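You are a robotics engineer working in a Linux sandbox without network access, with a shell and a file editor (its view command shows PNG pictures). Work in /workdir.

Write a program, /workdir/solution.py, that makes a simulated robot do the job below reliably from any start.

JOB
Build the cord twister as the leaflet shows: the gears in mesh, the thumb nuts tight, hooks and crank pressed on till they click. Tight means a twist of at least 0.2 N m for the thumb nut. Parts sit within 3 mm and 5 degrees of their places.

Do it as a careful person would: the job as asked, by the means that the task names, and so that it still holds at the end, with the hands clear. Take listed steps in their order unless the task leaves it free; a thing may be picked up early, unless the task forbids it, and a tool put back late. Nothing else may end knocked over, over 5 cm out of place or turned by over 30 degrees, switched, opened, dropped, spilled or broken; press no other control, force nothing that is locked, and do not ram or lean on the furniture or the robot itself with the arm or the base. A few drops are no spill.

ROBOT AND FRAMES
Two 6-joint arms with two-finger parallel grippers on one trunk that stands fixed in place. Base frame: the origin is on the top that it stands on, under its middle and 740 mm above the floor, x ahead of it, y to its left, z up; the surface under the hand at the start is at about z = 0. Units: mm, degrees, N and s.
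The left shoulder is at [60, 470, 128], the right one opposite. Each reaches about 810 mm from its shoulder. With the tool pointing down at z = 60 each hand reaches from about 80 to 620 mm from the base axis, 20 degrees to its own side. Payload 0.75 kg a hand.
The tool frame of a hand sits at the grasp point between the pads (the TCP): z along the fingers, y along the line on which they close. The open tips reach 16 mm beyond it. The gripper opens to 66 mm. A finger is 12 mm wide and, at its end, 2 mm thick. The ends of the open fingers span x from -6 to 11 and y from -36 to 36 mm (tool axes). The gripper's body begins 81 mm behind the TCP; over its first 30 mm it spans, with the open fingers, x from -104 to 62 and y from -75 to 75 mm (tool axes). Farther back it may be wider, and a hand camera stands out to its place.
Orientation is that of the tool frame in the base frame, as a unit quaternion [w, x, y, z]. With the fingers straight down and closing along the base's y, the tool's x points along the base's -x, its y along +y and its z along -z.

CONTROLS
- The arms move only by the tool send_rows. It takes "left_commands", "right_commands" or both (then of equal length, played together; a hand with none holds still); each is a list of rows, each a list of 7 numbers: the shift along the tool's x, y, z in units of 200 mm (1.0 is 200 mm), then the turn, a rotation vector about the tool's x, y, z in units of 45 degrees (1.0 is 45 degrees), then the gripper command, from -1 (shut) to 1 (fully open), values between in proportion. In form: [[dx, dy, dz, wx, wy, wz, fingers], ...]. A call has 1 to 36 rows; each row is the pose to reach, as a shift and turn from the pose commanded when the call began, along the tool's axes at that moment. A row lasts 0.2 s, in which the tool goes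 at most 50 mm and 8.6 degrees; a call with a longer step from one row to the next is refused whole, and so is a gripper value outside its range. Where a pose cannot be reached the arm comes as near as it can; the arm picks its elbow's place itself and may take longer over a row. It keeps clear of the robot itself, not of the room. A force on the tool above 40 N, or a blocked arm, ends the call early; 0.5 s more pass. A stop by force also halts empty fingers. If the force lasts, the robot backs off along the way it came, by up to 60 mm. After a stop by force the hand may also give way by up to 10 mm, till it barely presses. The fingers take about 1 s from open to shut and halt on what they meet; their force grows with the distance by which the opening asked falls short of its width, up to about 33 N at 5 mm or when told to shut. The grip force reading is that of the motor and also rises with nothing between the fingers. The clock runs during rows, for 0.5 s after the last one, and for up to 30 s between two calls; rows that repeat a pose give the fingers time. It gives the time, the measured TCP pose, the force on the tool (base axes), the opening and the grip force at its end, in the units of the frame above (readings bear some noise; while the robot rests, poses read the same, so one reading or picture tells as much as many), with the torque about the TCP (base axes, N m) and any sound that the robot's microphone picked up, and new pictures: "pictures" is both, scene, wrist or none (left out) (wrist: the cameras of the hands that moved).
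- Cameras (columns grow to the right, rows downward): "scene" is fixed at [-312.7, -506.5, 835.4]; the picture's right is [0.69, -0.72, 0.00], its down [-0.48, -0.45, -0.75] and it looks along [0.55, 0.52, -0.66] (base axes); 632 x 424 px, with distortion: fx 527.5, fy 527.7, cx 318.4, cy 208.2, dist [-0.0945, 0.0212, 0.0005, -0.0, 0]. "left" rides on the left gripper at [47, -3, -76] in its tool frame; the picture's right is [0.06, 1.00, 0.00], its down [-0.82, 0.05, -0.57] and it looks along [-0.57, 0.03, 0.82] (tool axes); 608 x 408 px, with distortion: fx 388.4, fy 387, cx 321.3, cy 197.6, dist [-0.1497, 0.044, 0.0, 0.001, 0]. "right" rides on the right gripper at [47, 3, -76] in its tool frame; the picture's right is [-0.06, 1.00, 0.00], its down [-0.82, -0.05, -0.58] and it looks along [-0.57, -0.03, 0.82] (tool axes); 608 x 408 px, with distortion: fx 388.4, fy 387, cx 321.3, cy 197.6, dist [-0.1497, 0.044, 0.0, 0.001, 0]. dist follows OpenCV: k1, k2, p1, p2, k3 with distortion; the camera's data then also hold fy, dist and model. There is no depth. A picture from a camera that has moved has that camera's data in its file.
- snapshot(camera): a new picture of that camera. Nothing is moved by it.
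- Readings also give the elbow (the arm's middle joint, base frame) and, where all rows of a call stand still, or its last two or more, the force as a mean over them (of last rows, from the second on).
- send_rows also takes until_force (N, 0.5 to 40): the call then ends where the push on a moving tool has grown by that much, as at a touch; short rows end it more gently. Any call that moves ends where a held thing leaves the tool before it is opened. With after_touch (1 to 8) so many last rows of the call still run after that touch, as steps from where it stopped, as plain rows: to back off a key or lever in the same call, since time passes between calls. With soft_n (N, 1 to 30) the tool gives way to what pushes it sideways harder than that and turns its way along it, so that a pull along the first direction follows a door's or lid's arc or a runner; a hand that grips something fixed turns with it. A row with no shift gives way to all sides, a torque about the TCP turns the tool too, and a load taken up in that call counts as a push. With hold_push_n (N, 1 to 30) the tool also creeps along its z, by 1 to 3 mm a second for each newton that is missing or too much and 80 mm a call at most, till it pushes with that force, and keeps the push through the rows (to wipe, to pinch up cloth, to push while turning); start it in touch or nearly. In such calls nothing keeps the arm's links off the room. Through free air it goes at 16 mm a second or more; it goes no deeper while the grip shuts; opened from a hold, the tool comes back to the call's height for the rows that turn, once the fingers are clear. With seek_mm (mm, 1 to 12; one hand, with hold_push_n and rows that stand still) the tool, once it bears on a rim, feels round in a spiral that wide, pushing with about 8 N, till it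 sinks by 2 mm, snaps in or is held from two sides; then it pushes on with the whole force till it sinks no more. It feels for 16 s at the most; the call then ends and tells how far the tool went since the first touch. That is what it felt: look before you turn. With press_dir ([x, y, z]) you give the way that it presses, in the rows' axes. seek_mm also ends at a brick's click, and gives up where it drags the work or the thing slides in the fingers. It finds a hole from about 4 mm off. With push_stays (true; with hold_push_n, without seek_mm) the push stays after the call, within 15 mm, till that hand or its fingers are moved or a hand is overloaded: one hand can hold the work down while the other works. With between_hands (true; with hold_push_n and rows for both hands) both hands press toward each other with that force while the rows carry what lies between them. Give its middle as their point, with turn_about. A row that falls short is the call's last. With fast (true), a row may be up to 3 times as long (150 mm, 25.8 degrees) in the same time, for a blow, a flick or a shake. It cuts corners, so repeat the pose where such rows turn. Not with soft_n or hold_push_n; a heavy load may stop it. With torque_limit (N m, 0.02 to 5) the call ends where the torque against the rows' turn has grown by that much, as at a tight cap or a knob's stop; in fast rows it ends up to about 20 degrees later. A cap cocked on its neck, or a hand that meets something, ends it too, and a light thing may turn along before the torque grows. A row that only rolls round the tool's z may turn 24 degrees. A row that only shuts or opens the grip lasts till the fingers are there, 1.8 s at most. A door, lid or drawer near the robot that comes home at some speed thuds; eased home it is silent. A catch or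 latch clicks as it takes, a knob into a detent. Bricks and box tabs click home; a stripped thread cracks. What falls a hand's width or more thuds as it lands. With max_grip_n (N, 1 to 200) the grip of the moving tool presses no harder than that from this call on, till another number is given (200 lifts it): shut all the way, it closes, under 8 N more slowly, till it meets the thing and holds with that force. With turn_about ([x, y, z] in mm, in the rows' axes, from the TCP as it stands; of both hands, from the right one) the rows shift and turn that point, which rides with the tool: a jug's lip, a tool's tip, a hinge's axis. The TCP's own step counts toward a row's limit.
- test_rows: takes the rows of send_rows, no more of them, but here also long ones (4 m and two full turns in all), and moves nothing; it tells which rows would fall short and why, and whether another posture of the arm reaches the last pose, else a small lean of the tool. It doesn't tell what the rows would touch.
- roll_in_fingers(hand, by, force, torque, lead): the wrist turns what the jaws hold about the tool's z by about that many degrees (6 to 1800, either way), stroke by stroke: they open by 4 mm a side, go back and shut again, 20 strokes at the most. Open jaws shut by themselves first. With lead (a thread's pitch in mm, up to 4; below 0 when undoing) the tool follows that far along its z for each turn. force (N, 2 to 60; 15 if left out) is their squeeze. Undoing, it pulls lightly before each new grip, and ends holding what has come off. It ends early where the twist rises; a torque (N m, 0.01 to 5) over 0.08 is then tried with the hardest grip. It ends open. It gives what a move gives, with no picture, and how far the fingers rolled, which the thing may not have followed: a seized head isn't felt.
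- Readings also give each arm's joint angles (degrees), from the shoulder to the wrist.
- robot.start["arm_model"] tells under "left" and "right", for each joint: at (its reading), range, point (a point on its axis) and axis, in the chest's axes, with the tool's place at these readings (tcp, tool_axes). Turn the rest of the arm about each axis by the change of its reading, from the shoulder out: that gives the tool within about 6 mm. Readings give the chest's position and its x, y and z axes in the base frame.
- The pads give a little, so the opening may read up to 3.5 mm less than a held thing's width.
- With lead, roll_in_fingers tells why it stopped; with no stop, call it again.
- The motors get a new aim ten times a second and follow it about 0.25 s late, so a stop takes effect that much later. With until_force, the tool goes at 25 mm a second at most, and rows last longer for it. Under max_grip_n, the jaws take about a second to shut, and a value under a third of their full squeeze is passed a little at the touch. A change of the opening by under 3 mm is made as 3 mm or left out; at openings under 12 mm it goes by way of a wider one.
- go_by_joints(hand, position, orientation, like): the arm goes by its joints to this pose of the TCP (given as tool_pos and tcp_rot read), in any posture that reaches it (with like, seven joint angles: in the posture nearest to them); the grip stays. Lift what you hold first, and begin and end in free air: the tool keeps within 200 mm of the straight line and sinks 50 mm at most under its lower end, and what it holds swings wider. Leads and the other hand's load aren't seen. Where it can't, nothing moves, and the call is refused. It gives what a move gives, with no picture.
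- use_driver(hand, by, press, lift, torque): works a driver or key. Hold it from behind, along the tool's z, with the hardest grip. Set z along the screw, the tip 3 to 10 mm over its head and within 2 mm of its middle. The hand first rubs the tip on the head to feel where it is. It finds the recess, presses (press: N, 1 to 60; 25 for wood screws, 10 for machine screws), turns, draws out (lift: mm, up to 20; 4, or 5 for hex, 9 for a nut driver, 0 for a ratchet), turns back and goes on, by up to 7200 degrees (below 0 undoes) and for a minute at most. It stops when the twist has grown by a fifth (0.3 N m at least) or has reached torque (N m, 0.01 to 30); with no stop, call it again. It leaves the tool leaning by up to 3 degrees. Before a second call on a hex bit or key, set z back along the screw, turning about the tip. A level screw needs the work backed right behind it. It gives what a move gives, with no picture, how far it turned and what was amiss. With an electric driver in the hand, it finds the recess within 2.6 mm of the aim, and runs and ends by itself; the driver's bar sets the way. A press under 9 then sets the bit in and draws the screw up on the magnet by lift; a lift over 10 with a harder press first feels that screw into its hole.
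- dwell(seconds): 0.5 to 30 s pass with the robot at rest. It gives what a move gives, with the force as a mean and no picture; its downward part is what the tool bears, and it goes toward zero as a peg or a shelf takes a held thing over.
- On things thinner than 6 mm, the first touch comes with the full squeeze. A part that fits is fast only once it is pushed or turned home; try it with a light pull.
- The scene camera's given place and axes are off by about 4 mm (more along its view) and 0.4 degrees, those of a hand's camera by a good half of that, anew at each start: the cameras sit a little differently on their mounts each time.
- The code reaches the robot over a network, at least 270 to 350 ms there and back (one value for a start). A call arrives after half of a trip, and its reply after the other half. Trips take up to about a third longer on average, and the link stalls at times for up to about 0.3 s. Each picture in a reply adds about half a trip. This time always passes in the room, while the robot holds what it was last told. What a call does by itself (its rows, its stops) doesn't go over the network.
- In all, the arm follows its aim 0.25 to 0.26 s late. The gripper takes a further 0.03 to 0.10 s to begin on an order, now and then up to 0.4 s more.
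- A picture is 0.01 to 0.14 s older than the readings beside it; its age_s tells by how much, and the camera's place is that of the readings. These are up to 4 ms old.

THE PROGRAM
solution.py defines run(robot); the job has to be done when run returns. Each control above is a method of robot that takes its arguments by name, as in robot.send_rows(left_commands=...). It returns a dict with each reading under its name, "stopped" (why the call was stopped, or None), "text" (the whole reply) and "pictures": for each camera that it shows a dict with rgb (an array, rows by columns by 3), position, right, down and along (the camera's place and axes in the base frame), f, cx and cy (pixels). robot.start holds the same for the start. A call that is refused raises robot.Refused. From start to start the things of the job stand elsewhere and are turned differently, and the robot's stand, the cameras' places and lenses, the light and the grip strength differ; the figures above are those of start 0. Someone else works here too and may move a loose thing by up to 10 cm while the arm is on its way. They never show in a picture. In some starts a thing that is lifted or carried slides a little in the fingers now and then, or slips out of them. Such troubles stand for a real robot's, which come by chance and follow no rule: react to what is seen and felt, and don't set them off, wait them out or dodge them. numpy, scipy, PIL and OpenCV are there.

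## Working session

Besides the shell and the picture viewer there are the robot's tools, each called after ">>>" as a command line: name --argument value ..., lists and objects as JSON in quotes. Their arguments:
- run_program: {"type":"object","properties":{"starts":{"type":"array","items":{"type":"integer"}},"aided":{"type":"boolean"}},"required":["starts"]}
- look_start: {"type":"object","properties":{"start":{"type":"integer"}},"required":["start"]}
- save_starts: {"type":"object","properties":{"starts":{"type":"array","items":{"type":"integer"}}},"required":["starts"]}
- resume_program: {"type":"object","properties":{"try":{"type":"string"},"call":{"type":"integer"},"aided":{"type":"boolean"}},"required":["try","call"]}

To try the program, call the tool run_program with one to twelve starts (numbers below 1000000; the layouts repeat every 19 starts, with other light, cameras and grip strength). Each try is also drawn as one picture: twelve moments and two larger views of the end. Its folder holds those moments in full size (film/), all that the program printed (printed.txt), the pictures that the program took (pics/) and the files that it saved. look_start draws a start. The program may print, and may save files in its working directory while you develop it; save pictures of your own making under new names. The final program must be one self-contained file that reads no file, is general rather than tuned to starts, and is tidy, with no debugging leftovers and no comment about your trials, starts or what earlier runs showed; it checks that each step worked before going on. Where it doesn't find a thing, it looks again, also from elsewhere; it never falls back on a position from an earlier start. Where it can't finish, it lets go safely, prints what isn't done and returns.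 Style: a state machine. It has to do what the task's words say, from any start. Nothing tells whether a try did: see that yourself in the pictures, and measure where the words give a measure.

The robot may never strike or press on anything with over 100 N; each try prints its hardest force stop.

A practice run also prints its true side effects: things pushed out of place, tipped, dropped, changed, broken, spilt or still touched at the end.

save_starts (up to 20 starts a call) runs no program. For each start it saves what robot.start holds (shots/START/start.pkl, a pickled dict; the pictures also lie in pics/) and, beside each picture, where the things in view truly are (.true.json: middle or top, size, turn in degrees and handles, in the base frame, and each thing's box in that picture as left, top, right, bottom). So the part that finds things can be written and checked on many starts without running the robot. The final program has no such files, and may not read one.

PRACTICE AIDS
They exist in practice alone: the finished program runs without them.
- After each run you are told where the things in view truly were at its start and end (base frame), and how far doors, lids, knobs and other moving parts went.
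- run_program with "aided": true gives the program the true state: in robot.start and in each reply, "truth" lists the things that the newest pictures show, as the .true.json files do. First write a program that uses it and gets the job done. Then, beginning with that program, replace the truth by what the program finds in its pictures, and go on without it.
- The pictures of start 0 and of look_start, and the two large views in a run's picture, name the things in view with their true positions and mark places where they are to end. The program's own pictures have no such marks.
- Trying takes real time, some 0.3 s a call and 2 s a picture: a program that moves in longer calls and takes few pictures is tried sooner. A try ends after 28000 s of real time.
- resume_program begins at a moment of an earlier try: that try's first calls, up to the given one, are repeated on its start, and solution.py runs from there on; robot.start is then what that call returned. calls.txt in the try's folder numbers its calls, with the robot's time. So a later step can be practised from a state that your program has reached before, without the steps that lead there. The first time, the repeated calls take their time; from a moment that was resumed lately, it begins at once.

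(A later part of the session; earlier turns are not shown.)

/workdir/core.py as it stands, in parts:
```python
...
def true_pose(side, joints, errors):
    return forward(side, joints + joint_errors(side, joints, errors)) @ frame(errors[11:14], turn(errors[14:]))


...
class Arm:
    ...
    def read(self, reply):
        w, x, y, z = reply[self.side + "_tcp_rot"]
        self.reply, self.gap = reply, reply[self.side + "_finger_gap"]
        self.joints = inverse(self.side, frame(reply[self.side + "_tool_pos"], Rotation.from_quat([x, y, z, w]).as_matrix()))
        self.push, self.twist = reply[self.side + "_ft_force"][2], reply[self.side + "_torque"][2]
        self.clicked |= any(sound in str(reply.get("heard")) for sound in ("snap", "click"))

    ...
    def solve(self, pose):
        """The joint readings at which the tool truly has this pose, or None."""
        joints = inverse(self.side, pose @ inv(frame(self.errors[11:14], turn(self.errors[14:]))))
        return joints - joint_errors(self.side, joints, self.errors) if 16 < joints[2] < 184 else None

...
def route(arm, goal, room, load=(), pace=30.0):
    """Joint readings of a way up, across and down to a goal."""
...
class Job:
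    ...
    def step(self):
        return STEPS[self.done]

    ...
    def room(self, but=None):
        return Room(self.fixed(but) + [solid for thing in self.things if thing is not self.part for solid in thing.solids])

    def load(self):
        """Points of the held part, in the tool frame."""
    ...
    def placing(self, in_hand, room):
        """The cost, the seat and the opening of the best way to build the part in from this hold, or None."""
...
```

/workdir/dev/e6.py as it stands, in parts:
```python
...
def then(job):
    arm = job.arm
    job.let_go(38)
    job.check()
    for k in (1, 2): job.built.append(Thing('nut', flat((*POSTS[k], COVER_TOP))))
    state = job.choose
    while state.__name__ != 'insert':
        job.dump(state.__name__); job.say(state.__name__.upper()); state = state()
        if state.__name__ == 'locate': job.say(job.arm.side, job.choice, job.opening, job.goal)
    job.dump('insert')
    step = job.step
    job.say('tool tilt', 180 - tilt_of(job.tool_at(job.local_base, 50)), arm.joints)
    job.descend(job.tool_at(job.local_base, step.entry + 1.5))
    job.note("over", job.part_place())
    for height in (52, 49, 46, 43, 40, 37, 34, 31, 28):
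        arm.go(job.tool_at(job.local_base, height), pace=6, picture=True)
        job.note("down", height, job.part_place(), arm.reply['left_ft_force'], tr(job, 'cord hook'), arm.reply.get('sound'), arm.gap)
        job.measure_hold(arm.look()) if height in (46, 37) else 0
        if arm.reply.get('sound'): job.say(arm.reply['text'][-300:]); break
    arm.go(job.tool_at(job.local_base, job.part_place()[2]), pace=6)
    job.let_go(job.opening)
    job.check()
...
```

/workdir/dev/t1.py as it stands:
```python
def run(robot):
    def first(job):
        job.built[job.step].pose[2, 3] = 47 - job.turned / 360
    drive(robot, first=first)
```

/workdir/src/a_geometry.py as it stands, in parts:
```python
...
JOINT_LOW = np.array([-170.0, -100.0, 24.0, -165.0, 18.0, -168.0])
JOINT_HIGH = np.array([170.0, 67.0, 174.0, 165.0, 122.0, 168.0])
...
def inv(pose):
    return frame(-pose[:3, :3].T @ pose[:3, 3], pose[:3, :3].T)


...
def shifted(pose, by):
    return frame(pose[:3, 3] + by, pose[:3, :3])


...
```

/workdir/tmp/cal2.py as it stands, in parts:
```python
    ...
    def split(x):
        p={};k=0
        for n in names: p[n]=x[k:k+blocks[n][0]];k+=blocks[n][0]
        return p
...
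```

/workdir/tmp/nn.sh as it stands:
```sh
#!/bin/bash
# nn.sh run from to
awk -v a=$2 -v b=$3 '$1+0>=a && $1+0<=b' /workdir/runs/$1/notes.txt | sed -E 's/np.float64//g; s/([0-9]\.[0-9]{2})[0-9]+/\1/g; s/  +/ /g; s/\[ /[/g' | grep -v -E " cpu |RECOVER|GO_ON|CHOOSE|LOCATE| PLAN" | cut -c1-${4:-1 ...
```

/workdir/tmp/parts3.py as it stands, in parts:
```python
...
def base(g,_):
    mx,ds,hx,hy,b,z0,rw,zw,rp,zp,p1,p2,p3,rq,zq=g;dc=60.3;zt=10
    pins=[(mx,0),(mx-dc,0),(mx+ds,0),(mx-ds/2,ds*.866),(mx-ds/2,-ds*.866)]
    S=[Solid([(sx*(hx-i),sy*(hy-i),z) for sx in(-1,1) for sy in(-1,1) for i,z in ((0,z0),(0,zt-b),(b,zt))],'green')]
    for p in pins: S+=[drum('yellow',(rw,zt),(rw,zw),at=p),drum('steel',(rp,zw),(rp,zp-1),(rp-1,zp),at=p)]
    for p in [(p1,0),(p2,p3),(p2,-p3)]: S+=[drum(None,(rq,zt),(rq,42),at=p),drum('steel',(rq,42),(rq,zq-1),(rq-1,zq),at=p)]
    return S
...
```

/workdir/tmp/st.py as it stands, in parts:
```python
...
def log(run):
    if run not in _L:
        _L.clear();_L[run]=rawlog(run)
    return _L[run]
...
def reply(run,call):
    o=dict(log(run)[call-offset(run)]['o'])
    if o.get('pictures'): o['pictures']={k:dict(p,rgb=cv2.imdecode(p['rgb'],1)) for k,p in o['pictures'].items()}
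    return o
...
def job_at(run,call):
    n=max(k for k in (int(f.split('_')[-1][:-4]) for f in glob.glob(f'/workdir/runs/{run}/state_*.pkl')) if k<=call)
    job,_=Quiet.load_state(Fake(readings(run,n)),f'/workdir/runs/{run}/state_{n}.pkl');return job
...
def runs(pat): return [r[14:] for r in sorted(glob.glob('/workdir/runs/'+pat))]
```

View /workdir/tmp/a.png

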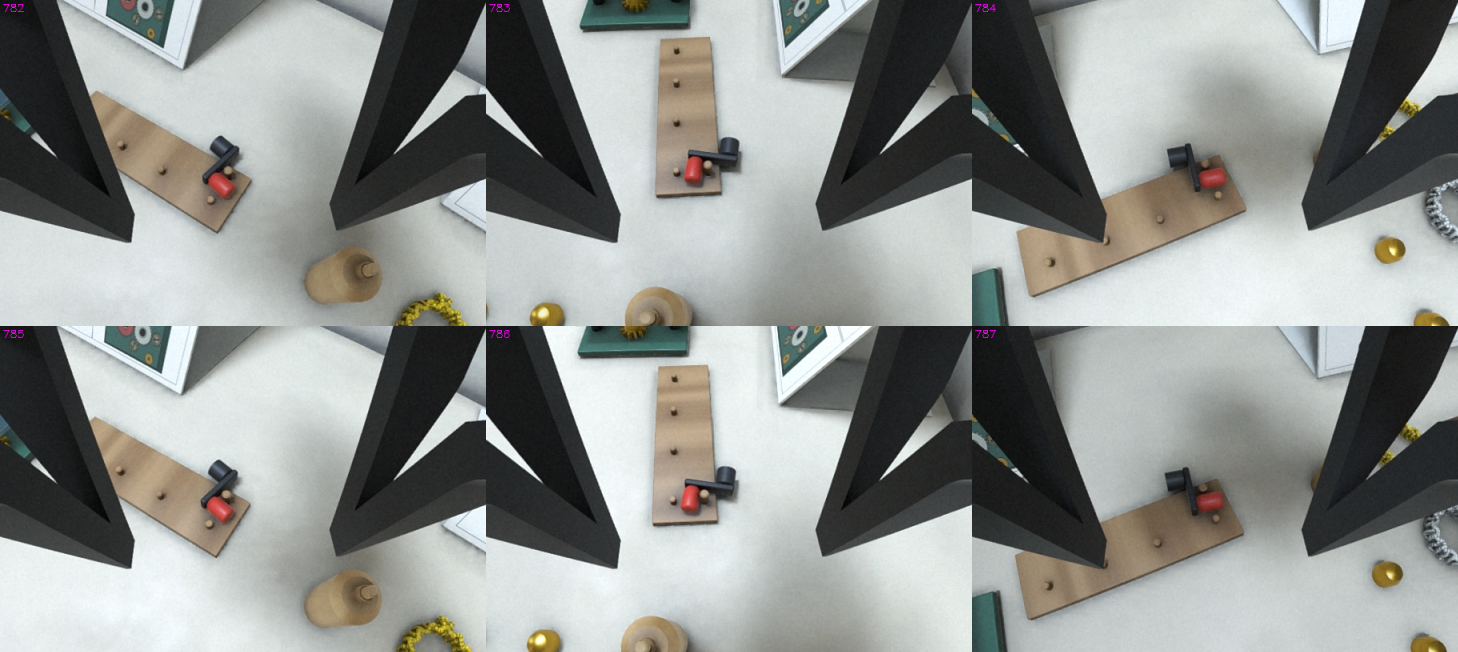

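```bash
cd /workdir && cat > tmp/q2.py <<'E'
from st import *
run='038_start82'
j=job_at(run,731)
a=j.arm
print(JOINT_LOW,JOINT_HIGH);print(a.joints,a.pose)
way=j.placing(j.in_hand,j.room());step=j.step
goal=shifted(j.base@way[1]@inv(j.in_hand),Z*(step.entry+22-step.seat))
print(goal,a.solve(goal))
p=route(a,goal,j.room(),j.load(),22)
for q in p: print(q,true_pose('left',q,a.errors)[:3,3])
E
PYTHONPATH=$PYTHONPATH:.:tmp python3 tmp/q2.py; grep -n "def fit_held" -A32 src/e_things.py; grep -n "HOLDS" src/e_things.py; cat src/a_geometry.py | sed -n 60,132p
```

```text
[-170. -100.   24. -165.   18. -168.] [170.  67. 174. 165. 122. 168.]
[ -82.07   15.84  123.57  120.2    19.86 -136.23] [[ -0.31   0.86   0.42 191.86]
 [  0.51   0.52  -0.69   1.59]
 [ -0.8    0.    -0.6   52.98]
 [  0.     0.     0.     1.  ]]
[[ -0.81  -0.01  -0.59 321.25]
 [ -0.01   1.    -0.01 157.36]
 [  0.59  -0.    -0.81 121.01]
 [  0.     0.     0.     1.  ]] [-39.77  29.86  74.82 -21.96 102.62 -40.98]
[ -82.07   14.16  123.19  115.24   18.93 -130.93] [191.86   1.58  64.11]
[ -82.07   10.62  122.04  102.37   17.49 -117.32] [191.86   1.58  88.99]
[ -82.07    7.42  120.48   87.98   17.15 -102.17] [191.86   1.59 113.87]
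[-82.07   6.1  119.66  81.53  17.38 -95.37] [191.86   1.59 125.  ]
[-81.25   5.16 120.64  76.41  16.94 -89.77] [194.72  10.62 121.82]
[-80.22   3.95 121.89  69.89  16.38 -82.63] [197.5   21.73 118.11]
[-78.78   2.28 123.62  60.85  15.59 -72.74] [199.98  36.31 113.7 ]
[-76.83   0.02 125.95  48.66  14.54 -59.39] [201.37  54.25 109.24]
[-74.39  -2.81 128.88  33.32  13.21 -42.6 ] [201.24  73.95 106.19]
[-71.55  -6.12 132.3   15.46  11.66 -23.05] [200.51  93.24 106.06]
[-68.48  -9.68 135.99  -3.8    9.99  -1.97] [201.35 110.93 109.3 ]
[-65.41 -13.24 139.67 -23.06   8.32  19.12] [205.43 127.36 114.63]
[-62.57 -16.55 143.09 -40.92   6.77  38.67] [212.39 143.3  119.89]
[-60.13 -19.38 146.03 -56.26   5.45  55.46] [220.3  158.63 123.53]
[-58.19 -21.64 148.36 -68.45   4.39  68.8 ] [227.25 172.3  125.28]
[-56.75 -23.31 150.09 -77.49   3.61  78.7 ] [232.44 183.34 125.71]
[-55.71 -24.52 151.34 -84.01   3.04  85.84] [236.05 191.76 125.5 ]
[-54.89 -25.46 152.32 -89.13   2.6   91.44] [238.74 198.63 125.  ]
[-54.68 -25.12 151.85 -88.5    3.43  90.38] [238.63 195.84 126.27]
[-54.47 -24.76 151.38 -87.85   4.28  89.29] [238.5  193.03 127.54]
[-54.25 -24.39 150.87 -87.17   5.18  88.14] [238.35 190.13 128.83]
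[-54.01 -23.99 150.33 -86.44   6.14  86.9 ] [238.17 187.09 130.17]
[-53.74 -23.55 149.74 -85.64   7.19  85.55] [237.96 183.87 131.58]
[-53.45 -23.06 149.09 -84.76   8.35  84.06] [237.7  180.42 133.05]
[-53.13 -22.53 148.38 -83.79   9.64  82.42] [237.4  176.75 134.6 ]
[-52.78 -21.94 147.58 -82.71  11.06  80.6 ] [237.04 172.84 136.2 ]
[-52.39 -21.28 146.7  -81.52  12.63  78.59] [236.62 168.73 137.84]
[-51.96 -20.56 145.73 -80.2   14.36  76.37] [236.14 164.46 139.49]
[-51.48 -19.77 144.67 -78.77  16.25  73.94] [235.6  160.08 141.1 ]
[-50.97 -18.91 143.51 -77.2   18.32  71.3 ] [235.01 155.69 142.62]
[-50.41 -17.98 142.26 -75.51  20.55  68.44] [234.38 151.38 143.99]
[-49.81 -16.98 140.92 -73.69  22.94  65.37] [233.73 147.27 145.17]
[-49.17 -15.92 139.49 -71.75  25.5   62.09] [233.09 143.48 146.08]
[-48.5  -14.79 137.97 -69.69  28.21  58.62] [232.51 140.14 146.68]
[-47.79 -13.61 136.38 -67.53  31.05  54.98] [232.02 137.38 146.92]
[-47.05 -12.37 134.72 -65.28  34.02  51.18] [231.68 135.32 146.78]
[-46.28 -11.09 133.   -62.95  37.09  47.24] [231.54 134.07 146.23]
[-45.49  -9.77 131.22 -60.55  40.25  43.18] [231.65 133.72 145.28]
[-44.68  -8.42 129.42 -58.1   43.48  39.05] [232.07 134.33 143.96]
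[-43.86  -7.06 127.58 -55.61  46.76  34.85] [232.83 135.94 142.32]
[-43.04  -5.69 125.73 -53.11  50.06  30.62] [233.97 138.55 140.42]
[-42.22  -4.31 123.89 -50.61  53.35  26.4 ] [235.49 142.12 138.33]
[-41.4   -2.95 122.05 -48.12  56.63  22.2 ] [237.39 146.59 136.15]
[-40.59  -1.6  120.24 -45.67  59.86  18.06] [239.66 151.87 133.94]
[-39.8   -0.28 118.47 -43.27  63.02  14.01] [242.25 157.85 131.8 ]
[-39.04   1.   116.75 -40.94  66.09  10.07] [245.12 164.38 129.79]
[-38.3    2.23 115.09 -38.68  69.06   6.27] [248.21 171.33 127.97]
[-37.59   3.42 113.49 -36.52  71.9    2.63] [251.46 178.54 126.38]
[-36.91   4.55 111.98 -34.47  74.61  -0.84] [254.79 185.87 125.05]
[-36.27   5.61 110.55 -32.53  77.17  -4.12] [258.16 193.18 123.99]
[-35.67   6.61 109.2  -30.71  79.56  -7.19] [261.48 200.35 123.19]
[-35.12   7.54 107.95 -29.02  81.8  -10.05] [264.72 207.28 122.63]
[-34.6    8.4  106.8  -27.45  83.86 -12.69] [267.83 213.88 122.29]
[-34.13   9.19 105.74 -26.01  85.75 -15.12] [270.77 220.1  122.14]
[-33.7    9.91 104.77 -24.7   87.48 -17.34] [273.53 225.88 122.14]
[-33.3   10.57 103.89 -23.51  89.05 -19.35] [276.08 231.21 122.25]
[-32.95  11.16 103.09 -22.43  90.47 -21.17] [278.42 236.1  122.46]
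[-32.63  11.69 102.37 -21.46  91.76 -22.82] [280.57 240.55 122.74]
[-32.34  12.18 101.72 -20.58  92.92 -24.3 ] [282.54 244.61 123.05]
[-32.08  12.62 101.13 -19.78  93.97 -25.65] [284.34 248.32 123.4 ]
[-31.84  13.02 100.59 -19.04  94.93 -26.89] [286.   251.74 123.77]
[-31.61  13.39 100.09 -18.36  95.83 -28.04] [287.56 254.93 124.16]
[-31.4   13.75  99.61 -17.72  96.68 -29.13] [289.04 257.97 124.57]
[-31.19  14.09  99.15 -17.09  97.51 -30.19] [290.49 260.94 125.  ]
[-31.91  15.4   97.07 -17.5   97.99 -31.12] [294.65 252.39 125.57]
[-33.34  17.99  92.94 -18.32  98.94 -32.96] [302.07 235.26 126.38]
[-35.48  21.87  86.77 -19.56 100.36 -35.71] [311.05 209.36 126.83]
[-37.62  25.76  80.59 -20.79 101.78 -38.47] [317.44 183.35 126.36]
[-39.05  28.35  76.46 -21.61 102.73 -40.31] [320.27 166.03 125.55]
[-39.77  29.66  74.39 -22.02 103.21 -41.24] [321.24 157.36 125.  ]
[-39.77  29.86  74.82 -21.96 102.62 -40.98] [321.24 157.36 121.01]
158:def fit_held(shot, kind, in_hand):
159-    """The fit of a part between the fingers, which may have slid or turned there."""
160-    pad, expected = pad_of(kind), shot.tool @ in_hand
161-
162-    def spread(pose, slide=2.0):
163-        doubts = spread_of(inv(shot.tool) @ pose, (slide, 0.4, slide, 1, 2 + slide, 1), apply(inv(pose) @ shot.tool, pad))
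164-        return doubts + np.diag([0, 0, 0, 0, 0, 6 if kind == "hook" else 2]) ** 2
165-
166-    fit = Fit([shot], SHAPES[kind], expected, spread(expected, 1.0), (8, 5, 3, 2))
167-    settled = fit.support > 0.72 and norm(fit.step[:3]) < 1.5 and norm(fit.step[3:5]) < 3
168-    for outs, angles in (((-3, 0, 3, 6), range(-20, 21, 4)), (range(-8, 13, 4), range(-44, 45, 4))):
169-        if not settled:
170-            slides = [shot.tool @ frame(pad + Z * out, turn(Y * angle)) @ frame(-pad) @ in_hand for out in outs for angle in angles]
171-            other = search(kind, [shot], slides, 6, spread, 6, axes=(shot.tool[:3, 0], 0.1 * shot.tool[:3, 1]))
172-            fit = other if other.merit > 1.1 * fit.merit + 2 else fit
173-            settled = fit.support > 0.55
174-    return fit
175-
176-
177-def clutter(place, views, explained):
178-    """The share of unexplained detail round a place."""
179-    around, rough = np.vstack([place + ring(radius, 0, 64) for radius in (28, 32, 36, 40)]), []
180-    for view in views:
181-        pixels = view.pixels(around)
182-        free = view.clear(pixels) & (view.lookup(cv2.dilate(np.uint8(view.covered(explained)), np.ones((9, 9))), pixels) == 0)
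183-        rough += list(view.lookup(tint(view, "rough"), pixels)[free])
184-    return sum(rough) / (len(rough) + 1)
185-
186-
187-def find_things(views, wanted, fixed, known=(), doubt=lambda thing: 0, where=lambda place: True, fallen=False):
188-    """Find so many things of each kind, the doubted ones last. The fixed solids and the known things are left aside."""
189-    found, aside = [], [view.covered(fixed) for view in views]
190-
138:        return spread_of(pose, (3, 3, 1.5, lean, lean, 5), HOLDS[kind].point if kind in HOLDS else (0, 0, 0))
148:    spread = spread_of(pose, (2, 2, 2, lean, lean, 2), HOLDS[thing.kind].point)
def step_between(old, new):
    return np.r_[new[:3, 3] - old[:3, 3], turn_of(new[:3, :3] @ old[:3, :3].T)]


def wrap(angle, period=360.0):
    return (angle + period / 2) % period - period / 2


def heading(vector):
    return np.degrees(np.arctan2(vector[1], vector[0]))


def towards(angle):
    return np.array([np.cos(np.radians(angle)), np.sin(np.radians(angle)), 0.0])


def norm(vector):
    return np.linalg.norm(vector, axis=-1)


def unit(vector):
    return vector / (norm(vector)[..., None] + 1e-12)


def tilt_of(pose):
    return np.degrees(np.arccos(np.clip(pose[2, 2], -1, 1)))


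def plumb(pose):
    """Whether the z axis points about straight up or down."""
    return abs(pose[2, 2]) > 0.94


def hand_turn(yaw, pitch=0.0):
    """Fingers down with the camera looking towards yaw; a positive pitch lowers the camera's side."""
    return turn(Z * yaw) @ turn(-Y * pitch) @ DOWN


def chain(side, joints):
    """Tool pose, and a point on each joint's axis with that axis."""
    waist = turn(Z * joints[0])
    upper = waist @ turn(Y * joints[1])
    fore = upper @ turn(Y * joints[2])
    roll = fore @ turn(Z * joints[3])
    tool = roll @ turn(Y * joints[4]) @ turn(Z * joints[5])
    elbow = SHOULDER[side] + upper @ UPPER_ARM
    wrist = elbow + fore[:, 2] * FOREARM
    points = np.array([SHOULDER[side], SHOULDER[side], elbow, wrist, wrist, wrist])
    axes = np.array([Z, waist[:, 1], waist[:, 1], fore[:, 2], roll[:, 1], tool[:, 2]])
    return frame(wrist + tool[:, 2] * HAND, tool), points, axes


def forward(side, joints):
    return chain(side, joints)[0]


def inverse(side, pose):
    """Elbow-up joint angles of a tool pose; the arm is stretched out where it is too short."""
    wrist = pose[:3, 3] - pose[:3, 2] * HAND - SHOULDER[side]
    upper = norm(UPPER_ARM)
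    span = np.clip(norm(wrist), 30, upper + FOREARM - 1e-3)
    slope = np.degrees(np.arctan2(norm(wrist[:2]), wrist[2]))
    rise = np.degrees(np.arccos((upper ** 2 + span ** 2 - FOREARM ** 2) / (2 * upper * span)))
    drop = np.degrees(np.arccos((FOREARM ** 2 + span ** 2 - upper ** 2) / (2 * FOREARM * span)))
    shoulder = slope - rise - np.degrees(np.arctan2(UPPER_ARM[0], UPPER_ARM[2]))
    rest = (turn(Z * heading(wrist)) @ turn(Y * (slope + drop))).T @ pose[:3, :3]
    return np.array([heading(wrist), shoulder, slope + drop - shoulder, heading(rest[:, 2]), tilt_of(rest),
                     heading([-rest[2, 0], rest[2, 1]])])


def within_limits(joints):
    return joints is not None and bool(np.all((joints > JOINT_LOW) & (joints < JOINT_HIGH)))
```

```bash
cd /workdir && cat tmp/t1.py; python3 - <<'E'
import glob,collections,os
d=collections.defaultdict(list)
for r in sorted(glob.glob('/workdir/runs/0[23]*')):
    s=int(r.split('start')[1]);
    try: p=open(r+'/printed.txt').read().strip().split('\n')[-1]
    except: continue
    if p.startswith('done') and int(r[14:17])>=30: d[s%19].append(r[14:17]+'/'+str(s)+':'+p.split()[1])
for k in range(19): print(k,d[k])
E
```

```text
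from st import *
def plan(job,part):
    job.things=[t for t in job.things if t is not job.part]+[part];job.part=part;job.use=lambda arm:setattr(job,'arm',arm)
    for k in range(4):
        t0=time.time()
        try: job.plan()
        except Trouble as e: print('  ',e);return
        print('  ',part.kind,'tilt %.0f'%tilt_of(part.pose),part.middle.round(),job.arm.side,np.array(job.choice),job.direct,'%.1fs'%(time.time()-t0),end='')
        if job.direct: print();break
        way=job.staging(job.arm,inv(grip_on(part,*job.choice))@part.pose,job.room());print('  release tilt %.0f cost %.1f'%(tilt_of(way[1]),way[0]));part.pose=way[2]
for run in ('037_start57','037_start59'):
    job=job_at(run,[c for c,l in lines(run,' found ')][-1]);plan(job,job.part)
for run in ('037_start60','037_start68'):
    a=lines(run,'SURVEY')[1][0];n=lines(run,' things ')[1][0];job=job_at(run,a);S=[]
    for c in range(a+1,n+1):
        r=reply(run,c)
        for k in (r.get('pictures') or {}):
            if 'left_tool_pos' in r: S.append(shot_at(job,run,c,k))
    wanted=collections.Counter([step.kind for step in set(STEPS)-set(job.built)]+["peg board","roll"])
    F=find_things(S,wanted,job.fixed(),fallen=True);job.things=F;job.part=None;job.built.pop(STEPS[1],None)
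    print(run,[(t.kind,t.middle.round(),round(t.score,2),round(tilt_of(t.pose))) for t in F if t.kind=='crank gear' or tilt_of(t.pose)>20 and t.kind not in('hook','crank')],len(F))
    for t in [t for t in F if t.kind=='crank gear']: job.part=t;plan(job,t)
0 ['034/38:19', '037/57:4', '038/76:19']
1 ['035/39:19']
2 ['035/40:19', '037/59:4']
3 ['031/3:17', '032/3:17', '035/41:10', '036/41:11', '037/60:1', '038/79:19']
4 ['033/23:8', '034/23:9', '037/61:11', '038/80:18']
5 ['035/43:19']
6 ['035/44:16', '037/63:7', '038/82:18']
7 ['033/26:8', '035/45:11']
8 ['033/27:8', '034/27:19', '037/65:11', '038/84:19']
9 ['033/28:8', '034/28:19', '037/66:13', '038/85:19']
10 ['035/48:19']
11 ['033/30:8', '034/30:19', '037/68:1', '038/87:19']
12 ['035/50:19']
13 ['033/32:8', '034/32:18', '037/70:14', '038/89:19']
14 ['033/33:8', '034/33:11', '037/71:7', '038/90:19']
15 ['033/34:7', '034/34:7', '035/34:19']
16 ['033/35:8', '034/35:19', '037/73:1', '038/92:19']
17 ['035/55:19', '038/93:19']
18 ['033/37:8', '034/37:15', '037/75:11', '038/94:19']
```

```bash
cd /workdir && for r in 84 90 93; do echo == $r; a=$(grep -m1 "CHOOSE 18" runs/038_start$r/notes.txt | cut -d' ' -f1); bash tmp/nn.sh 038_start$r $a 2000 130 | grep -v wiggle | head -60; done
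```

```text
== 84
705 base 0.76 n450 [-0.19 0.05 -0.37 0.07 -0.12 -0.15] n111
705 built hook 0.77 n112 [0.09 0.06 -0.44 0.23 -0.51 -4.22] 
705 choice left [180, (44.50)] 30 True
706 relook crank 0.81 [441.22 -149.98 9.04] moved [-0.86 -1.05 -0.65] tilt 90.2 n112
706 GRASP 18 left crank t=1760
708 relook crank 0.78 [440.94 -148.64 10.36] moved [-0.27 1.35 1.32] tilt 89.1 n113
713 gripped 14.6 [0.49 0.24 -1.2 -0.14 0.08 -0.15]
714 hold 0.75 n36 [-0.05 0.03 -0.14 -0.33 1.09 0.43] gap 14.6 n114
714 CARRY 18 left crank t=1774
716 hold 0.71 n35 [0.1 -0.01 -0.1 -0.19 -0.19 0.02] gap 14.6 n115
716 base 0.81 n263 [0.42 -0.13 -0.3 -0.14 -0.09 0.06] n116
716 INSERT 18 left crank t=1784
719 over [-0.48 -0.19 1.31 -0.12 -0.1 -0.02]
720 down 48.0 53.92 [-1.22 0.23] 10.8
728 TROUBLE Trouble the crank does not go on 
729 CARRY 18 left crank t=1810
730 hold 0.74 n39 [0.2 0.09 -0.27 -0.12 -1.85 0.35] gap 14.5 n117
730 base 0.82 n261 [0.21 -0.42 -0.36 -0.19 -0.03 0.06] n118
730 INSERT 18 left crank t=1811
733 over [-0.41 -0. -0.04 -0.28 -0. -0.04]
734 down 48.0 54.85 [-0.6 -0.54] 11.0
742 TROUBLE Trouble the crank does not go on 
743 CARRY 18 left crank t=1836
744 hold 0.74 n39 [0.12 0.01 -0.15 -0.18 -0.08 0.32] gap 14.5 n119
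744 base 0.80 n241 [0.4 -0.58 -0.39 -0.17 -0.07 0.12] n120
744 INSERT 18 left crank t=1838
747 over [0.28 -0.01 0.75 0.14 0.07 -0.03]
748 down 48.0 53.91 [-2.61 -0.94] 14.0
756 TROUBLE Trouble the crank does not go on 
757 PUT_DOWN 18 left crank t=1864
759 hold 0.78 n43 [-0.01 0.01 -0.32 -0.4 -2.33 0.07] gap 14.5 n121
762 put [210.68 320.15 9. ] [0.68 0.15 0.59 0.08 -0.54 0.13]
764 choice left [180, (50.0)] 30 True
765 relook crank 0.88 [211.01 323.18 7.36] moved [0.33 3.03 -1.64] tilt 91.2 n122
765 GRASP 18 left crank t=1885
767 relook crank 0.76 [210.34 322.59 8.08] moved [-0.67 -0.59 0.72] tilt 90.0 n123
774 gripped 14.4 [0.09 0.8 -0.44 -0.43 -0.39 0.09]
775 hold 0.92 n47 [-0.51 0.13 0.36 0.62 -1.26 -0.79] gap 14.4 n124
775 CARRY 18 left crank t=1902
777 hold 0.80 n40 [0.21 -0.03 -0.01 0.01 -0.12 0.2 ] gap 14.5 n125
777 base 0.86 n245 [0.45 -0.69 -0.63 -0.15 -0.07 0.06] n126
777 INSERT 18 left crank t=1912
781 over [-0.17 -0.72 -0.18 -0.78 0.05 -0.18]
782 down 48.0 53.96 [1.48 -0.93] 10.3
790 TROUBLE Trouble the crank does not go on 
791 CARRY 18 left crank t=1939
792 hold 0.77 n40 [0.09 -0.07 0.16 0.62 -0.06 -0.65] gap 14.3 n127
792 base 0.87 n249 [0.43 -0.83 -0.43 -0.18 -0.05 0.04] n128
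792 INSERT 18 left crank t=1940
795 over [-0.25 0.51 -0.99 0.25 0.14 0.24]
796 down 48.0 48.76 [-0.21 -0.11] 2.1
797 down 44.5 45.98 [0.43 -0.77] 4.0
800 CHECK 18 left crank t=1952
801 base 0.75 n510 [0.15 -0.08 -0.29 0.01 -0.15 0.11] n129
801 built crank 0.75 n96 [-0.98 -0.07 -0.74 -0.4 -1.21 -1.92] 
801 PRESS 18 left crank t=1957
802 base 0.82 n432 [0.06 -0.32 -0.57 0.01 -0.12 -0.01] n130
807 push 7 [1.29 -2.45 -1.45] 13.1 False
808 push 10 [1.25 -3.01 -2.19] 16.6 True
810 CHECK 18 left crank t=1972
== 90
797 base 0.75 n425 [0.12 -0.24 -0.92 -0.1 -0.07 0.04] n129
797 built hook 0.80 n113 [0.18 -0.48 0.21 -0.05 0.04 -1.95] 
798 choice right [180, 0, 0, 0] 30 False
799 relook crank 0.81 [476.21 -176.09 6.98] moved [1.22 -0.99 -2.33] tilt 91.1 n130
799 GRASP 18 right crank t=1896
801 relook crank 0.70 [475.86 -176.05 7.15] moved [-0.35 0.04 0.18] tilt 90.3 n131
804 gripped 14.6 [0.42 0.4 -0.12 0.17 -0.17 -0.19]
805 hold 0.69 n47 [-1.39 -0.48 1.09 0.31 -10.72 0.03] gap 14.6 n132
805 PUT_DOWN 18 right crank t=1907
806 hold 0.75 n52 [-0.03 -0.09 0.18 0.09 -2.02 -0.05] gap 14.6 n133
809 put [235.85 -29.52 9. ] [0.85 0.48 -0.08 0.03 -0.09 0.14]
812 choice left [180, (50.0)] 30 True
813 relook crank 0.79 [239.16 -30.07 7.42] moved [3.3 -0.56 -1.58] tilt 90.5 n134
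813 GRASP 18 left crank t=1934
815 relook crank 0.74 [239.38 -29.59 8.13] moved [0.23 0.48 0.71] tilt 89.9 n135
822 gripped 14.6 [0.7 0.06 -0.14 0.28 0.39 0.44]
823 hold 0.85 n47 [-0.5 0.14 -0.16 0.12 -0.83 0.13] gap 14.6 n136
823 CARRY 18 left crank t=1950
825 hold 0.92 n46 [-0.02 0.04 0.29 -0.05 0.3 -0.31] gap 14.4 n137
825 base 0.79 n186 [0.3 0.38 -0.98 -0.04 0.16 -0.05] n138
825 INSERT 18 left crank t=1961
830 over [0.14 0.45 -2.92 0.21 -0.13 -0.14]
831 down 48.0 53.68 [1.16 -0.39] 9.5
839 TROUBLE Trouble the crank does not go on 
840 CARRY 18 left crank t=1989
841 hold 0.92 n46 [-0.02 0. 0.1 -0.12 -0.08 -0.08] gap 14.4 n139
841 base 0.77 n187 [0.06 0.22 -1.09 -0.06 0.18 0.04] n140
841 INSERT 18 left crank t=1991
844 over [-0.03 0.06 0.18 0.13 0.17 -0.13]
845 down 48.0 53.13 [1.15 -1.02] 10.7
851 again 48.0 46.30 1.7
852 down 44.5 45.73 [0.46 -0.07] 5.5
855 CHECK 18 left crank t=2014
856 base 0.72 n469 [-0.16 0.24 -1.13 -0.09 -0. 0.06] n141
856 built crank 0.85 n92 [-0.19 -0.11 -0.64 0.11 -0.32 0.03] 
856 PRESS 18 left crank t=2020
857 base 0.76 n207 [0.29 0.13 -0.53 0.02 -0.01 -0. ] n142
865 push 7 [1.73 -1.78 0.15] 11.0 False
866 push 10 [2.03 -1.77 0.05] 13.2 False
867 push 13 [2.23 -1.67 -0.06] 17.4 False
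868 push 16 [2.54 -1.87 0.24] 20.9 False
869 push 19 [2.84 -1.86 0.14] 21.7 False
870 push 22 [2.94 -1.96 0.03] 25.9 False
871 push 25 [3.24 -2.06 -0.08] 29.5 False
872 push 28 [3.25 -2.16 -0.09] 33.3 False
874 TROUBLE Trouble the crank has not clicked 
875 CHECK 18 left crank t=2048
876 base 0.73 n475 [0.17 -0.16 -0.92 -0.13 -0.03 -0.06] n143
876 built crank 0.83 n90 [0.45 -0.12 -0.35 0.1 -0.36 -2.52] 
876 PRESS 18 left crank t=2051
877 base 0.77 n217 [0.13 0.13 -0.44 -0. -0.01 0.02] n144
885 push 7 [1.53 -1.68 0.37] 13.1 False
886 push 10 [2.44 -2.47 0.34] 14.9 False
887 push 13 [2.94 -2.58 0.54] 17.8 False
888 push 16 [2.95 -2.68 0.53] 19.3 False
889 push 19 [2.95 -2.78 0.52] 22.4 False
890 push 22 [2.95 -2.97 0.51] 25.2 False
891 push 25 [2.96 -3.06 0.5 ] 28.1 False
892 push 28 [3.27 -3.26 0.48] 31.9 False
894 TROUBLE Trouble the crank has not clicked 
== 93
808 base 0.73 n423 [0.25 0.11 -0.36 0.09 0.13 0.01] n119
808 built hook 0.73 n101 [0.05 -0.21 0.17 0.09 0.2 -5.72] 
808 choice left [0, 0, 0, 0] 30 False
809 relook crank 0.85 [426.87 18.99 6.46] moved [-0.38 -0.15 -0.79] tilt 90.6 n120
809 GRASP 18 left crank t=1902
811 relook crank 0.73 [426.83 17.93 4.88] moved [-0.03 -1.06 -1.57] tilt 90.2 n121
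818 gripped 14.3 [-0.24 1.27 4.59 -1.26 1.03 0.11]
819 hold 0.84 n175 [6.78 0.14 -0.42 -1.8 1.98 1.16] gap 14.3 n122
819 PUT_DOWN 18 left crank t=1918
821 hold 0.82 n172 [0.12 -0.07 0.34 -2.61 -1.53 -1.1 ] gap 14.5 n123
824 put [235.68 321.39 9. ] [0.68 1.39 -2.02 0.34 -0.01 -0. ]
826 choice left [180, (50.0)] 30 True
828 relook crank 0.78 [234.59 321.14 6.88] moved [-1.09 -0.25 -2.12] tilt 89.7 n124
828 GRASP 18 left crank t=1952
830 relook crank 0.67 [233.7 320.05 7.14] moved [-0.89 -1.09 0.26] tilt 90.5 n125
833 gripped 14.3 [-0.44 0.15 0.09 -0.08 -0.16 0.12]
834 hold 0.91 n48 [-0.46 0.25 0.22 -0.13 -0.52 -0.1 ] gap 14.3 n126
834 CARRY 18 left crank t=1963
836 hold 0.46 n41 [3.28 0.01 1.29 -2.21 17.73 1.19] gap 14.5 n127
836 base 0.79 n247 [0.12 0.04 -0.64 -0.15 0.01 0.18] n128
837 hold 0.63 n61 [0.49 -0.04 -0.01 -1.18 3.14 1.35] gap 14.5 n129
837 base 0.79 n207 [-0.19 0.21 -0.95 0. 0.06 0.14] n130
837 INSERT 18 left crank t=1977
840 over [0.66 -0.08 -0.05 0.15 -0.04 0.28]
841 down 48.0 53.24 [-0.16 0.68] 12.3
850 down 44.5 51.69 [1.44 1.04] 13.8
858 TROUBLE Trouble the crank does not go on 
859 CARRY 18 left crank t=2022
860 hold 0.82 n80 [-0.54 -0.3 -1.4 -0.36 -1.25 4.39] gap 14.7 n131
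860 base 0.88 n250 [-0.43 0.07 -1.65 0.14 0.04 0.14] n132
861 hold 0.84 n81 [0.05 -0. -0.18 -0.04 -0.18 0.24] gap 14.7 n133
861 base 0.86 n176 [-0.24 -0.17 -1.44 -0.02 0.03 0.05] n134
861 INSERT 18 left crank t=2026
867 over [0.29 -0.18 -2.57 0.08 -0.46 -0.12]
868 down 48.0 49.78 [0.3 -0.48] 2.5
869 down 44.5 46.72 [0.07 -0.56] 4.5
872 CHECK 18 left crank t=2041
873 base 0.69 n450 [-0.02 -0.15 -0.11 0.16 0.15 -0.01] n135
873 built crank 0.69 n87 [-0.71 0.09 -0.45 -0.43 -0.39 -0.43] 
873 PRESS 18 left crank t=2046
874 base 0.75 n337 [-0.03 -0.01 -0.87 0.02 0.03 0.29] n136
881 push 7 [0.81 -1.56 -0.67] 11.6 False
882 push 10 [0.99 -1.69 -1.58] 15.6 True
884 CHECK 18 left crank t=2064
885 base 0.69 n461 [0.12 0.16 -0.05 0.12 0.14 0.03] n137
885 built crank 0.87 n109 [0.81 0.72 -2.07 0.33 0.74 -1.05] 
885 FINISH 19 left crank t=2067
```

```bash
cd /workdir && bash tmp/nn.sh 038_start90 895 2000 130; bash tmp/nn.sh 038_start84 720 728 130; cat > tmp/q3.py <<'E'
from st import *
for run,rng in (('038_start90',range(828,912)),):
    for c in rng:
        o=reply(run,c)
        if o.get('heard'): print(c,o['heard'],o.get('left_ft_force'))
E
PYTHONPATH=$PYTHONPATH:.:tmp python3 tmp/q3.py
```

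```text
895 CHECK 18 left crank t=2080
896 base 0.74 n478 [-0.04 -0.08 -1.07 -0.11 -0.1 0.05] n145
896 built crank 0.86 n95 [-0.15 -0. -0.8 -0.15 -0.27 -0.46] 
896 PRESS 18 left crank t=2082
897 base 0.78 n218 [0.05 0.34 -0.7 0.01 -0. -0.08] n146
904 push 7 [1.33 -1.68 0.16] 12.9 False
905 push 10 [1.33 -1.58 0.06] 16.4 False
906 push 13 [1.53 -1.68 -0.05] 16.9 False
907 push 16 [0.93 -1.29 -0.84] 18.4 True
909 CHECK 18 left crank t=2103
910 base 0.74 n474 [0.11 0.35 -0.85 -0.09 -0.01 0. ] n147
910 built crank 0.83 n89 [0.43 -0.01 -0.36 0.09 -0.24 -0.51] 
910 FINISH 19 left crank t=2106
720 down 48.0 53.92 [-1.22 0.23] 10.8
721 wiggle 53.92 4.4
722 wiggle 53.91 4.5
723 wiggle 53.95 6.8
724 wiggle 54.20 4.1
725 wiggle 54.13 7.4
726 wiggle 53.96 2.9
727 wiggle 54.02 3.6
728 wiggle 54.08 2.1
728 TROUBLE Trouble the crank does not go on 
907 snap [-2.7, 0.9, 18.4]
```

```bash
cd /workdir && a=$(grep -m1 "CHOOSE 17" runs/038_start79/notes.txt | cut -d' ' -f1); bash tmp/nn.sh 038_start79 $a 900 150 | grep -v wiggle | head -50; echo; a=$(grep -m1 "CHOOSE 8" runs/038_start94/notes.txt | cut -d' ' -f1); bash tmp/nn.sh 038_start94 $a $((a+60)) 130 | grep -v wiggle | head -40; grep -h -B3 -A3 "48 N" runs/038_start94/notes.txt | cut -c1-200
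```

```text
760 base 0.81 n440 [-0.13 0.28 -0.12 -0.01 0.04 0.07] n101
760 built hook 0.72 n87 [-1.09 -0.38 0.41 0.34 -0.27 -2.67] 
760 TROUBLE Trouble no hook is to be seen 
760 SURVEY 17 left t=1699
797 things [('peg board', [371.0, -138.0, 12.0], 0.92), ('roll', [400.0, -308.0, 47.0], 0.71), ('crank', [489.0, -184.0, 9.0], 0.87), ('hook', [410.0,
797 choice right [180, 0, 3.5, -20] 30 False
798 relook hook 0.74 [409.44 -144.31 5.96] moved [-0.18 0.51 -0.11] tilt 103.4 n102
798 GRASP 17 right hook t=1879
800 relook hook 0.64 [409.29 -144.13 5.59] moved [-0.15 0.18 -0.38] tilt 103.2 n103
807 gripped 14.6 [-1.14 1.76 -0.38 -1.37 -0.4 0.21]
808 hold 0.61 n127 [-2.17 -0.08 -0.21 -8.99 -0.54 -1.31] gap 14.6 n104
808 PUT_DOWN 17 right hook t=1895
809 hold 0.72 n153 [-0.49 0.66 0.83 56.15 -3.55 16.96] gap 14.6 n105
811 TROUBLE Trouble stopped in row 4 (right hand): the force on the tool passed its limit at 53 N (the readings are from after the stop); the commande
812 PUT_DOWN 17 right hook t=1914
813 hold 0.70 n149 [0.46 -0.16 0.29 -1.31 0.18 0.42] gap 14.4 n106
816 put [207.88 -4.57 7.96] [-2.12 0.43 -1.86 -0.18 0.12 0.23]
818 choice right [0, 0, 0, 0] 30 False
820 relook hook 0.70 [206.83 -2.53 6.55] moved [-1.06 2.04 -1.4 ] tilt 92.0 n107
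820 GRASP 17 right hook t=1946
822 relook hook 0.65 [206.58 -2.37 5.83] moved [-0.25 0.16 -0.72] tilt 90.6 n108
829 gripped 14.8 [1.34 -0.31 -0.45 0.14 0.7 0.02]
830 hold 0.83 n178 [4.29 -0.08 -0.24 -2.97 1.18 0.52] gap 14.8 n109
830 PUT_DOWN 17 right hook t=1962
831 hold 0.83 n179 [-0.03 0.02 0.03 -1.44 -0.07 0.26] gap 14.8 n110
834 put [208.98 -5.68 7.95] [-1.02 -0.68 -1.59 0.11 0.29 0.17]
838 choice left [180, (50.0)] 30 True
839 relook hook 0.63 [211.17 -6.6 5.98] moved [2.19 -0.91 -1.98] tilt 90.3 n111
839 GRASP 17 left hook t=1989
841 relook hook 0.67 [209.84 -6.01 7.03] moved [-1.33 0.59 1.06] tilt 90.0 n112
844 gripped 14.8 [-0.06 0.39 0.84 -0.04 0.15 0.02]
845 hold 0.67 n115 [-0.57 0.12 -0.29 -0.7 -0.06 0.03] gap 14.8 n113
845 CARRY 17 left hook t=2002
847 hold 0.67 n98 [-0.07 0.1 0.26 4.34 0.45 -4.53] gap 14.8 n114
847 base 0.70 n236 [0.24 -0.15 -0.6 -0.03 -0. 0.11] n115
848 hold 0.64 n96 [0.04 -0.06 0. 0.78 0.21 -0.63] gap 14.8 n116
848 base 0.75 n196 [0.17 -0.43 -0.3 -0.07 -0.01 0.26] n117
848 INSERT 17 left hook t=2018
855 over [-0.11 -0.15 -2.34 -0.57 -0.29 -0.1 ]
856 down 48.0 54.30 [0.97 -1.72] 7.4
864 TROUBLE Trouble the hook does not go on 
865 CARRY 17 left hook t=2048
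866 hold 0.70 n110 [-0.11 0.04 0.01 -0.13 -0.43 0.56] gap 14.8 n118
866 base 0.81 n121 [0.33 -0.11 -0.8 0.03 -0.06 -0.18] n119
866 INSERT 17 left hook t=2056
871 over [-0.47 0.29 -0.28 -0.03 0.35 -0.27]
872 down 48.0 49.09 [0.47 0.75] 2.6
873 down 44.5 46.29 [0.05 -0.11] 6.6
874 push 7 [-0.02 0.02 -0.22] 13.5 False
875 push 10 [-0.21 0.34 -1.22] 14.6 True

210 base 0.98 n288 [0.07 -0.29 -0.1 -0.05 -0.04 0.11] n051
210 built sleeve 0.90 n28 [0.51 0.08 0.77 0.26 -0.25 -0.15] 
210 choice left [285, 0] 34 True
211 relook cover 0.98 [269.67 -13.98 10.58] moved [0.15 0.49 -0.1 ] tilt 0.1 n052
211 GRASP 8 left cover t=517
213 relook cover 0.99 [269.84 -13.98 10.51] moved [0.17 -0. -0.07] tilt 0.1 n053
218 gripped 18.9 [0.05 -0.59 0.72 -0.1 0.32 0.04]
219 hold 1.00 n100 [-0.77 0.15 -0. 0. -0.41 -0.06] gap 18.9 n054
219 CARRY 8 left cover t=528
220 hold 0.77 n75 [0.52 -0.03 -1.15 0.08 1.6 -3.2 ] gap 18.9 n055
220 base 0.71 n213 [-0.23 0.34 -0.04 -0.01 -0.13 -0.07] n056
221 hold 0.76 n73 [0.04 -0.01 -0.07 -0.03 -0.02 -0.15] gap 18.9 n057
221 base 0.66 n206 [-0.17 0.23 -0.24 -0.01 -0.03 -0.07] n058
221 INSERT 8 left cover t=537
228 over [-0.16 -0.51 -1.49 -0.8 0.44 0.22]
229 down 50.3 52.28 [0.58 -0.58] 1.7
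230 down 41.9 44.87 [0.2 -0.7] 3.7
231 down 33.5 42.10 [0.29 -0.82] 18.2
239 TROUBLE Trouble the cover does not go on 
240 CARRY 8 left cover t=570
241 hold 0.76 n74 [-0.57 -0.04 0.3 0.47 -0.04 0.13] gap 19.1 n059
241 base 0.65 n212 [-0.17 0.16 -0.11 -0.1 -0.07 -0.08] n060
241 INSERT 8 left cover t=571
248 over [-0.34 0.54 -1.27 0.77 -0.33 0.41]
249 down 50.3 57.13 [0.04 0.03] 13.8
252 again 50.3 51.57 1.0
253 down 41.9 43.28 [-0.18 0.06] 1.4
254 down 33.5 38.79 [0.13 -0.22] 9.9
261 again 33.5 35.64 5.7
264 CHECK 8 left cover t=609
265 base 0.73 n360 [0.14 0.38 -0.37 -0.02 -0.06 -0.06] n061
265 built cover 0.92 n196 [-0.52 0.09 -0.77 -0.08 -0.02 -0.08] 
265 choice left [330, 0] 40 True
266 relook nut 0.93 [214.84 396.88 6.42] moved [0.71 0.18 0.95] tilt 0.1 n062
266 GRASP 9 left nut t=616
268 relook nut 0.93 [214.48 397.15 6.53] moved [-0.36 0.27 0.11] tilt 0.0 n063
```

```bash
cd /workdir && cat > tmp/q3.py <<'E'
from st import *
run='038_start94'
for c,e in enumerate(log(run)):
    o=e['o']
    if o.get('stopped') and 'force on' in o['stopped']: print(c,e['name'],o['stopped'][:120],o.get('left_ft_force'),o.get('right_ft_force'))
cnt=collections.Counter()
for run in runs('03[458]_*'):
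    N={}
    for l in open(f'/workdir/runs/{run}/notes.txt'):
        w=l.split()
        if w and w[0].isdigit(): N.setdefault(int(w[0]),w[1])
    for c,e in enumerate(log(run)):
        h=e['o'].get('heard')
        if h: cnt[(h,N.get(c,'-'))]+=1
print(cnt)
E
PYTHONPATH=$PYTHONPATH:.:tmp python3 tmp/q3.py; a=$(grep -m1 "CHOOSE 18" runs/038_start94/notes.txt | cut -d' ' -f1); bash tmp/nn.sh 038_start94 $a $((a+30)) 130 | grep -v wiggle | head -40
```

```text
766 send_rows stopped in row 1 (left hand): the force on the tool passed its limit at 48 N (the readings are from after the stop); the [-1.1, 1.4, 0.2] [-0.4, 0.1, -0.2]
Counter({('snap', 'push'): 98})
742 base 0.79 n398 [0.17 0.01 -1.08 0.14 -0.04 -0.08] n120
742 built hook 0.80 n99 [0.05 0.07 -0.08 0.16 -0.15 -5.49] 
742 choice left [180, 20, 0, 0] 23 False
743 relook crank 0.79 [430.77 -30.18 8.71] moved [-0.43 -0.91 -0.16] tilt 89.7 n121
743 GRASP 18 left crank t=1655
745 relook crank 0.72 [430.99 -30.48 8.41] moved [0.22 -0.3 -0.3 ] tilt 90.3 n122
749 gripped 14.5 [0.46 -0.12 -0.36 0.1 0.03 -0.12]
750 hold 0.93 n55 [-3.13 0.44 5.69 0.61 -9.22 -0.56] gap 14.5 n123
750 PUT_DOWN 18 left crank t=1666
751 hold 0.95 n55 [-0.04 0.09 0.76 0.64 -0.94 -0.19] gap 14.5 n124
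754 put [261.34 320.38 9. ] [1.34 0.38 -2.59 -0.27 -0.07 0.72]
756 choice left [180, (50.0)] 30 True
757 relook crank 0.80 [264.11 323.44 7.53] moved [2.77 3.06 -1.47] tilt 90.4 n125
757 GRASP 18 left crank t=1686
759 relook crank 0.62 [263.79 323.29 8.21] moved [-0.32 -0.14 0.67] tilt 90.5 n126
766 gripped 19.3 [-2.13 -0.39 -0.26 -0.98 -1.2 -0.39]
766 TROUBLE Trouble the crank is not in the fingers 
768 SEEK 18 left crank t=1703
771 found [(array([258.6 , 328.15, 8.09]), (0.90))]
771 choice left [180, 0, 0, 0] 30 False
772 relook crank 0.88 [257.48 327.03 6.34] moved [-1.12 -1.12 -1.76] tilt 90.8 n127
772 GRASP 18 left crank t=1726
```

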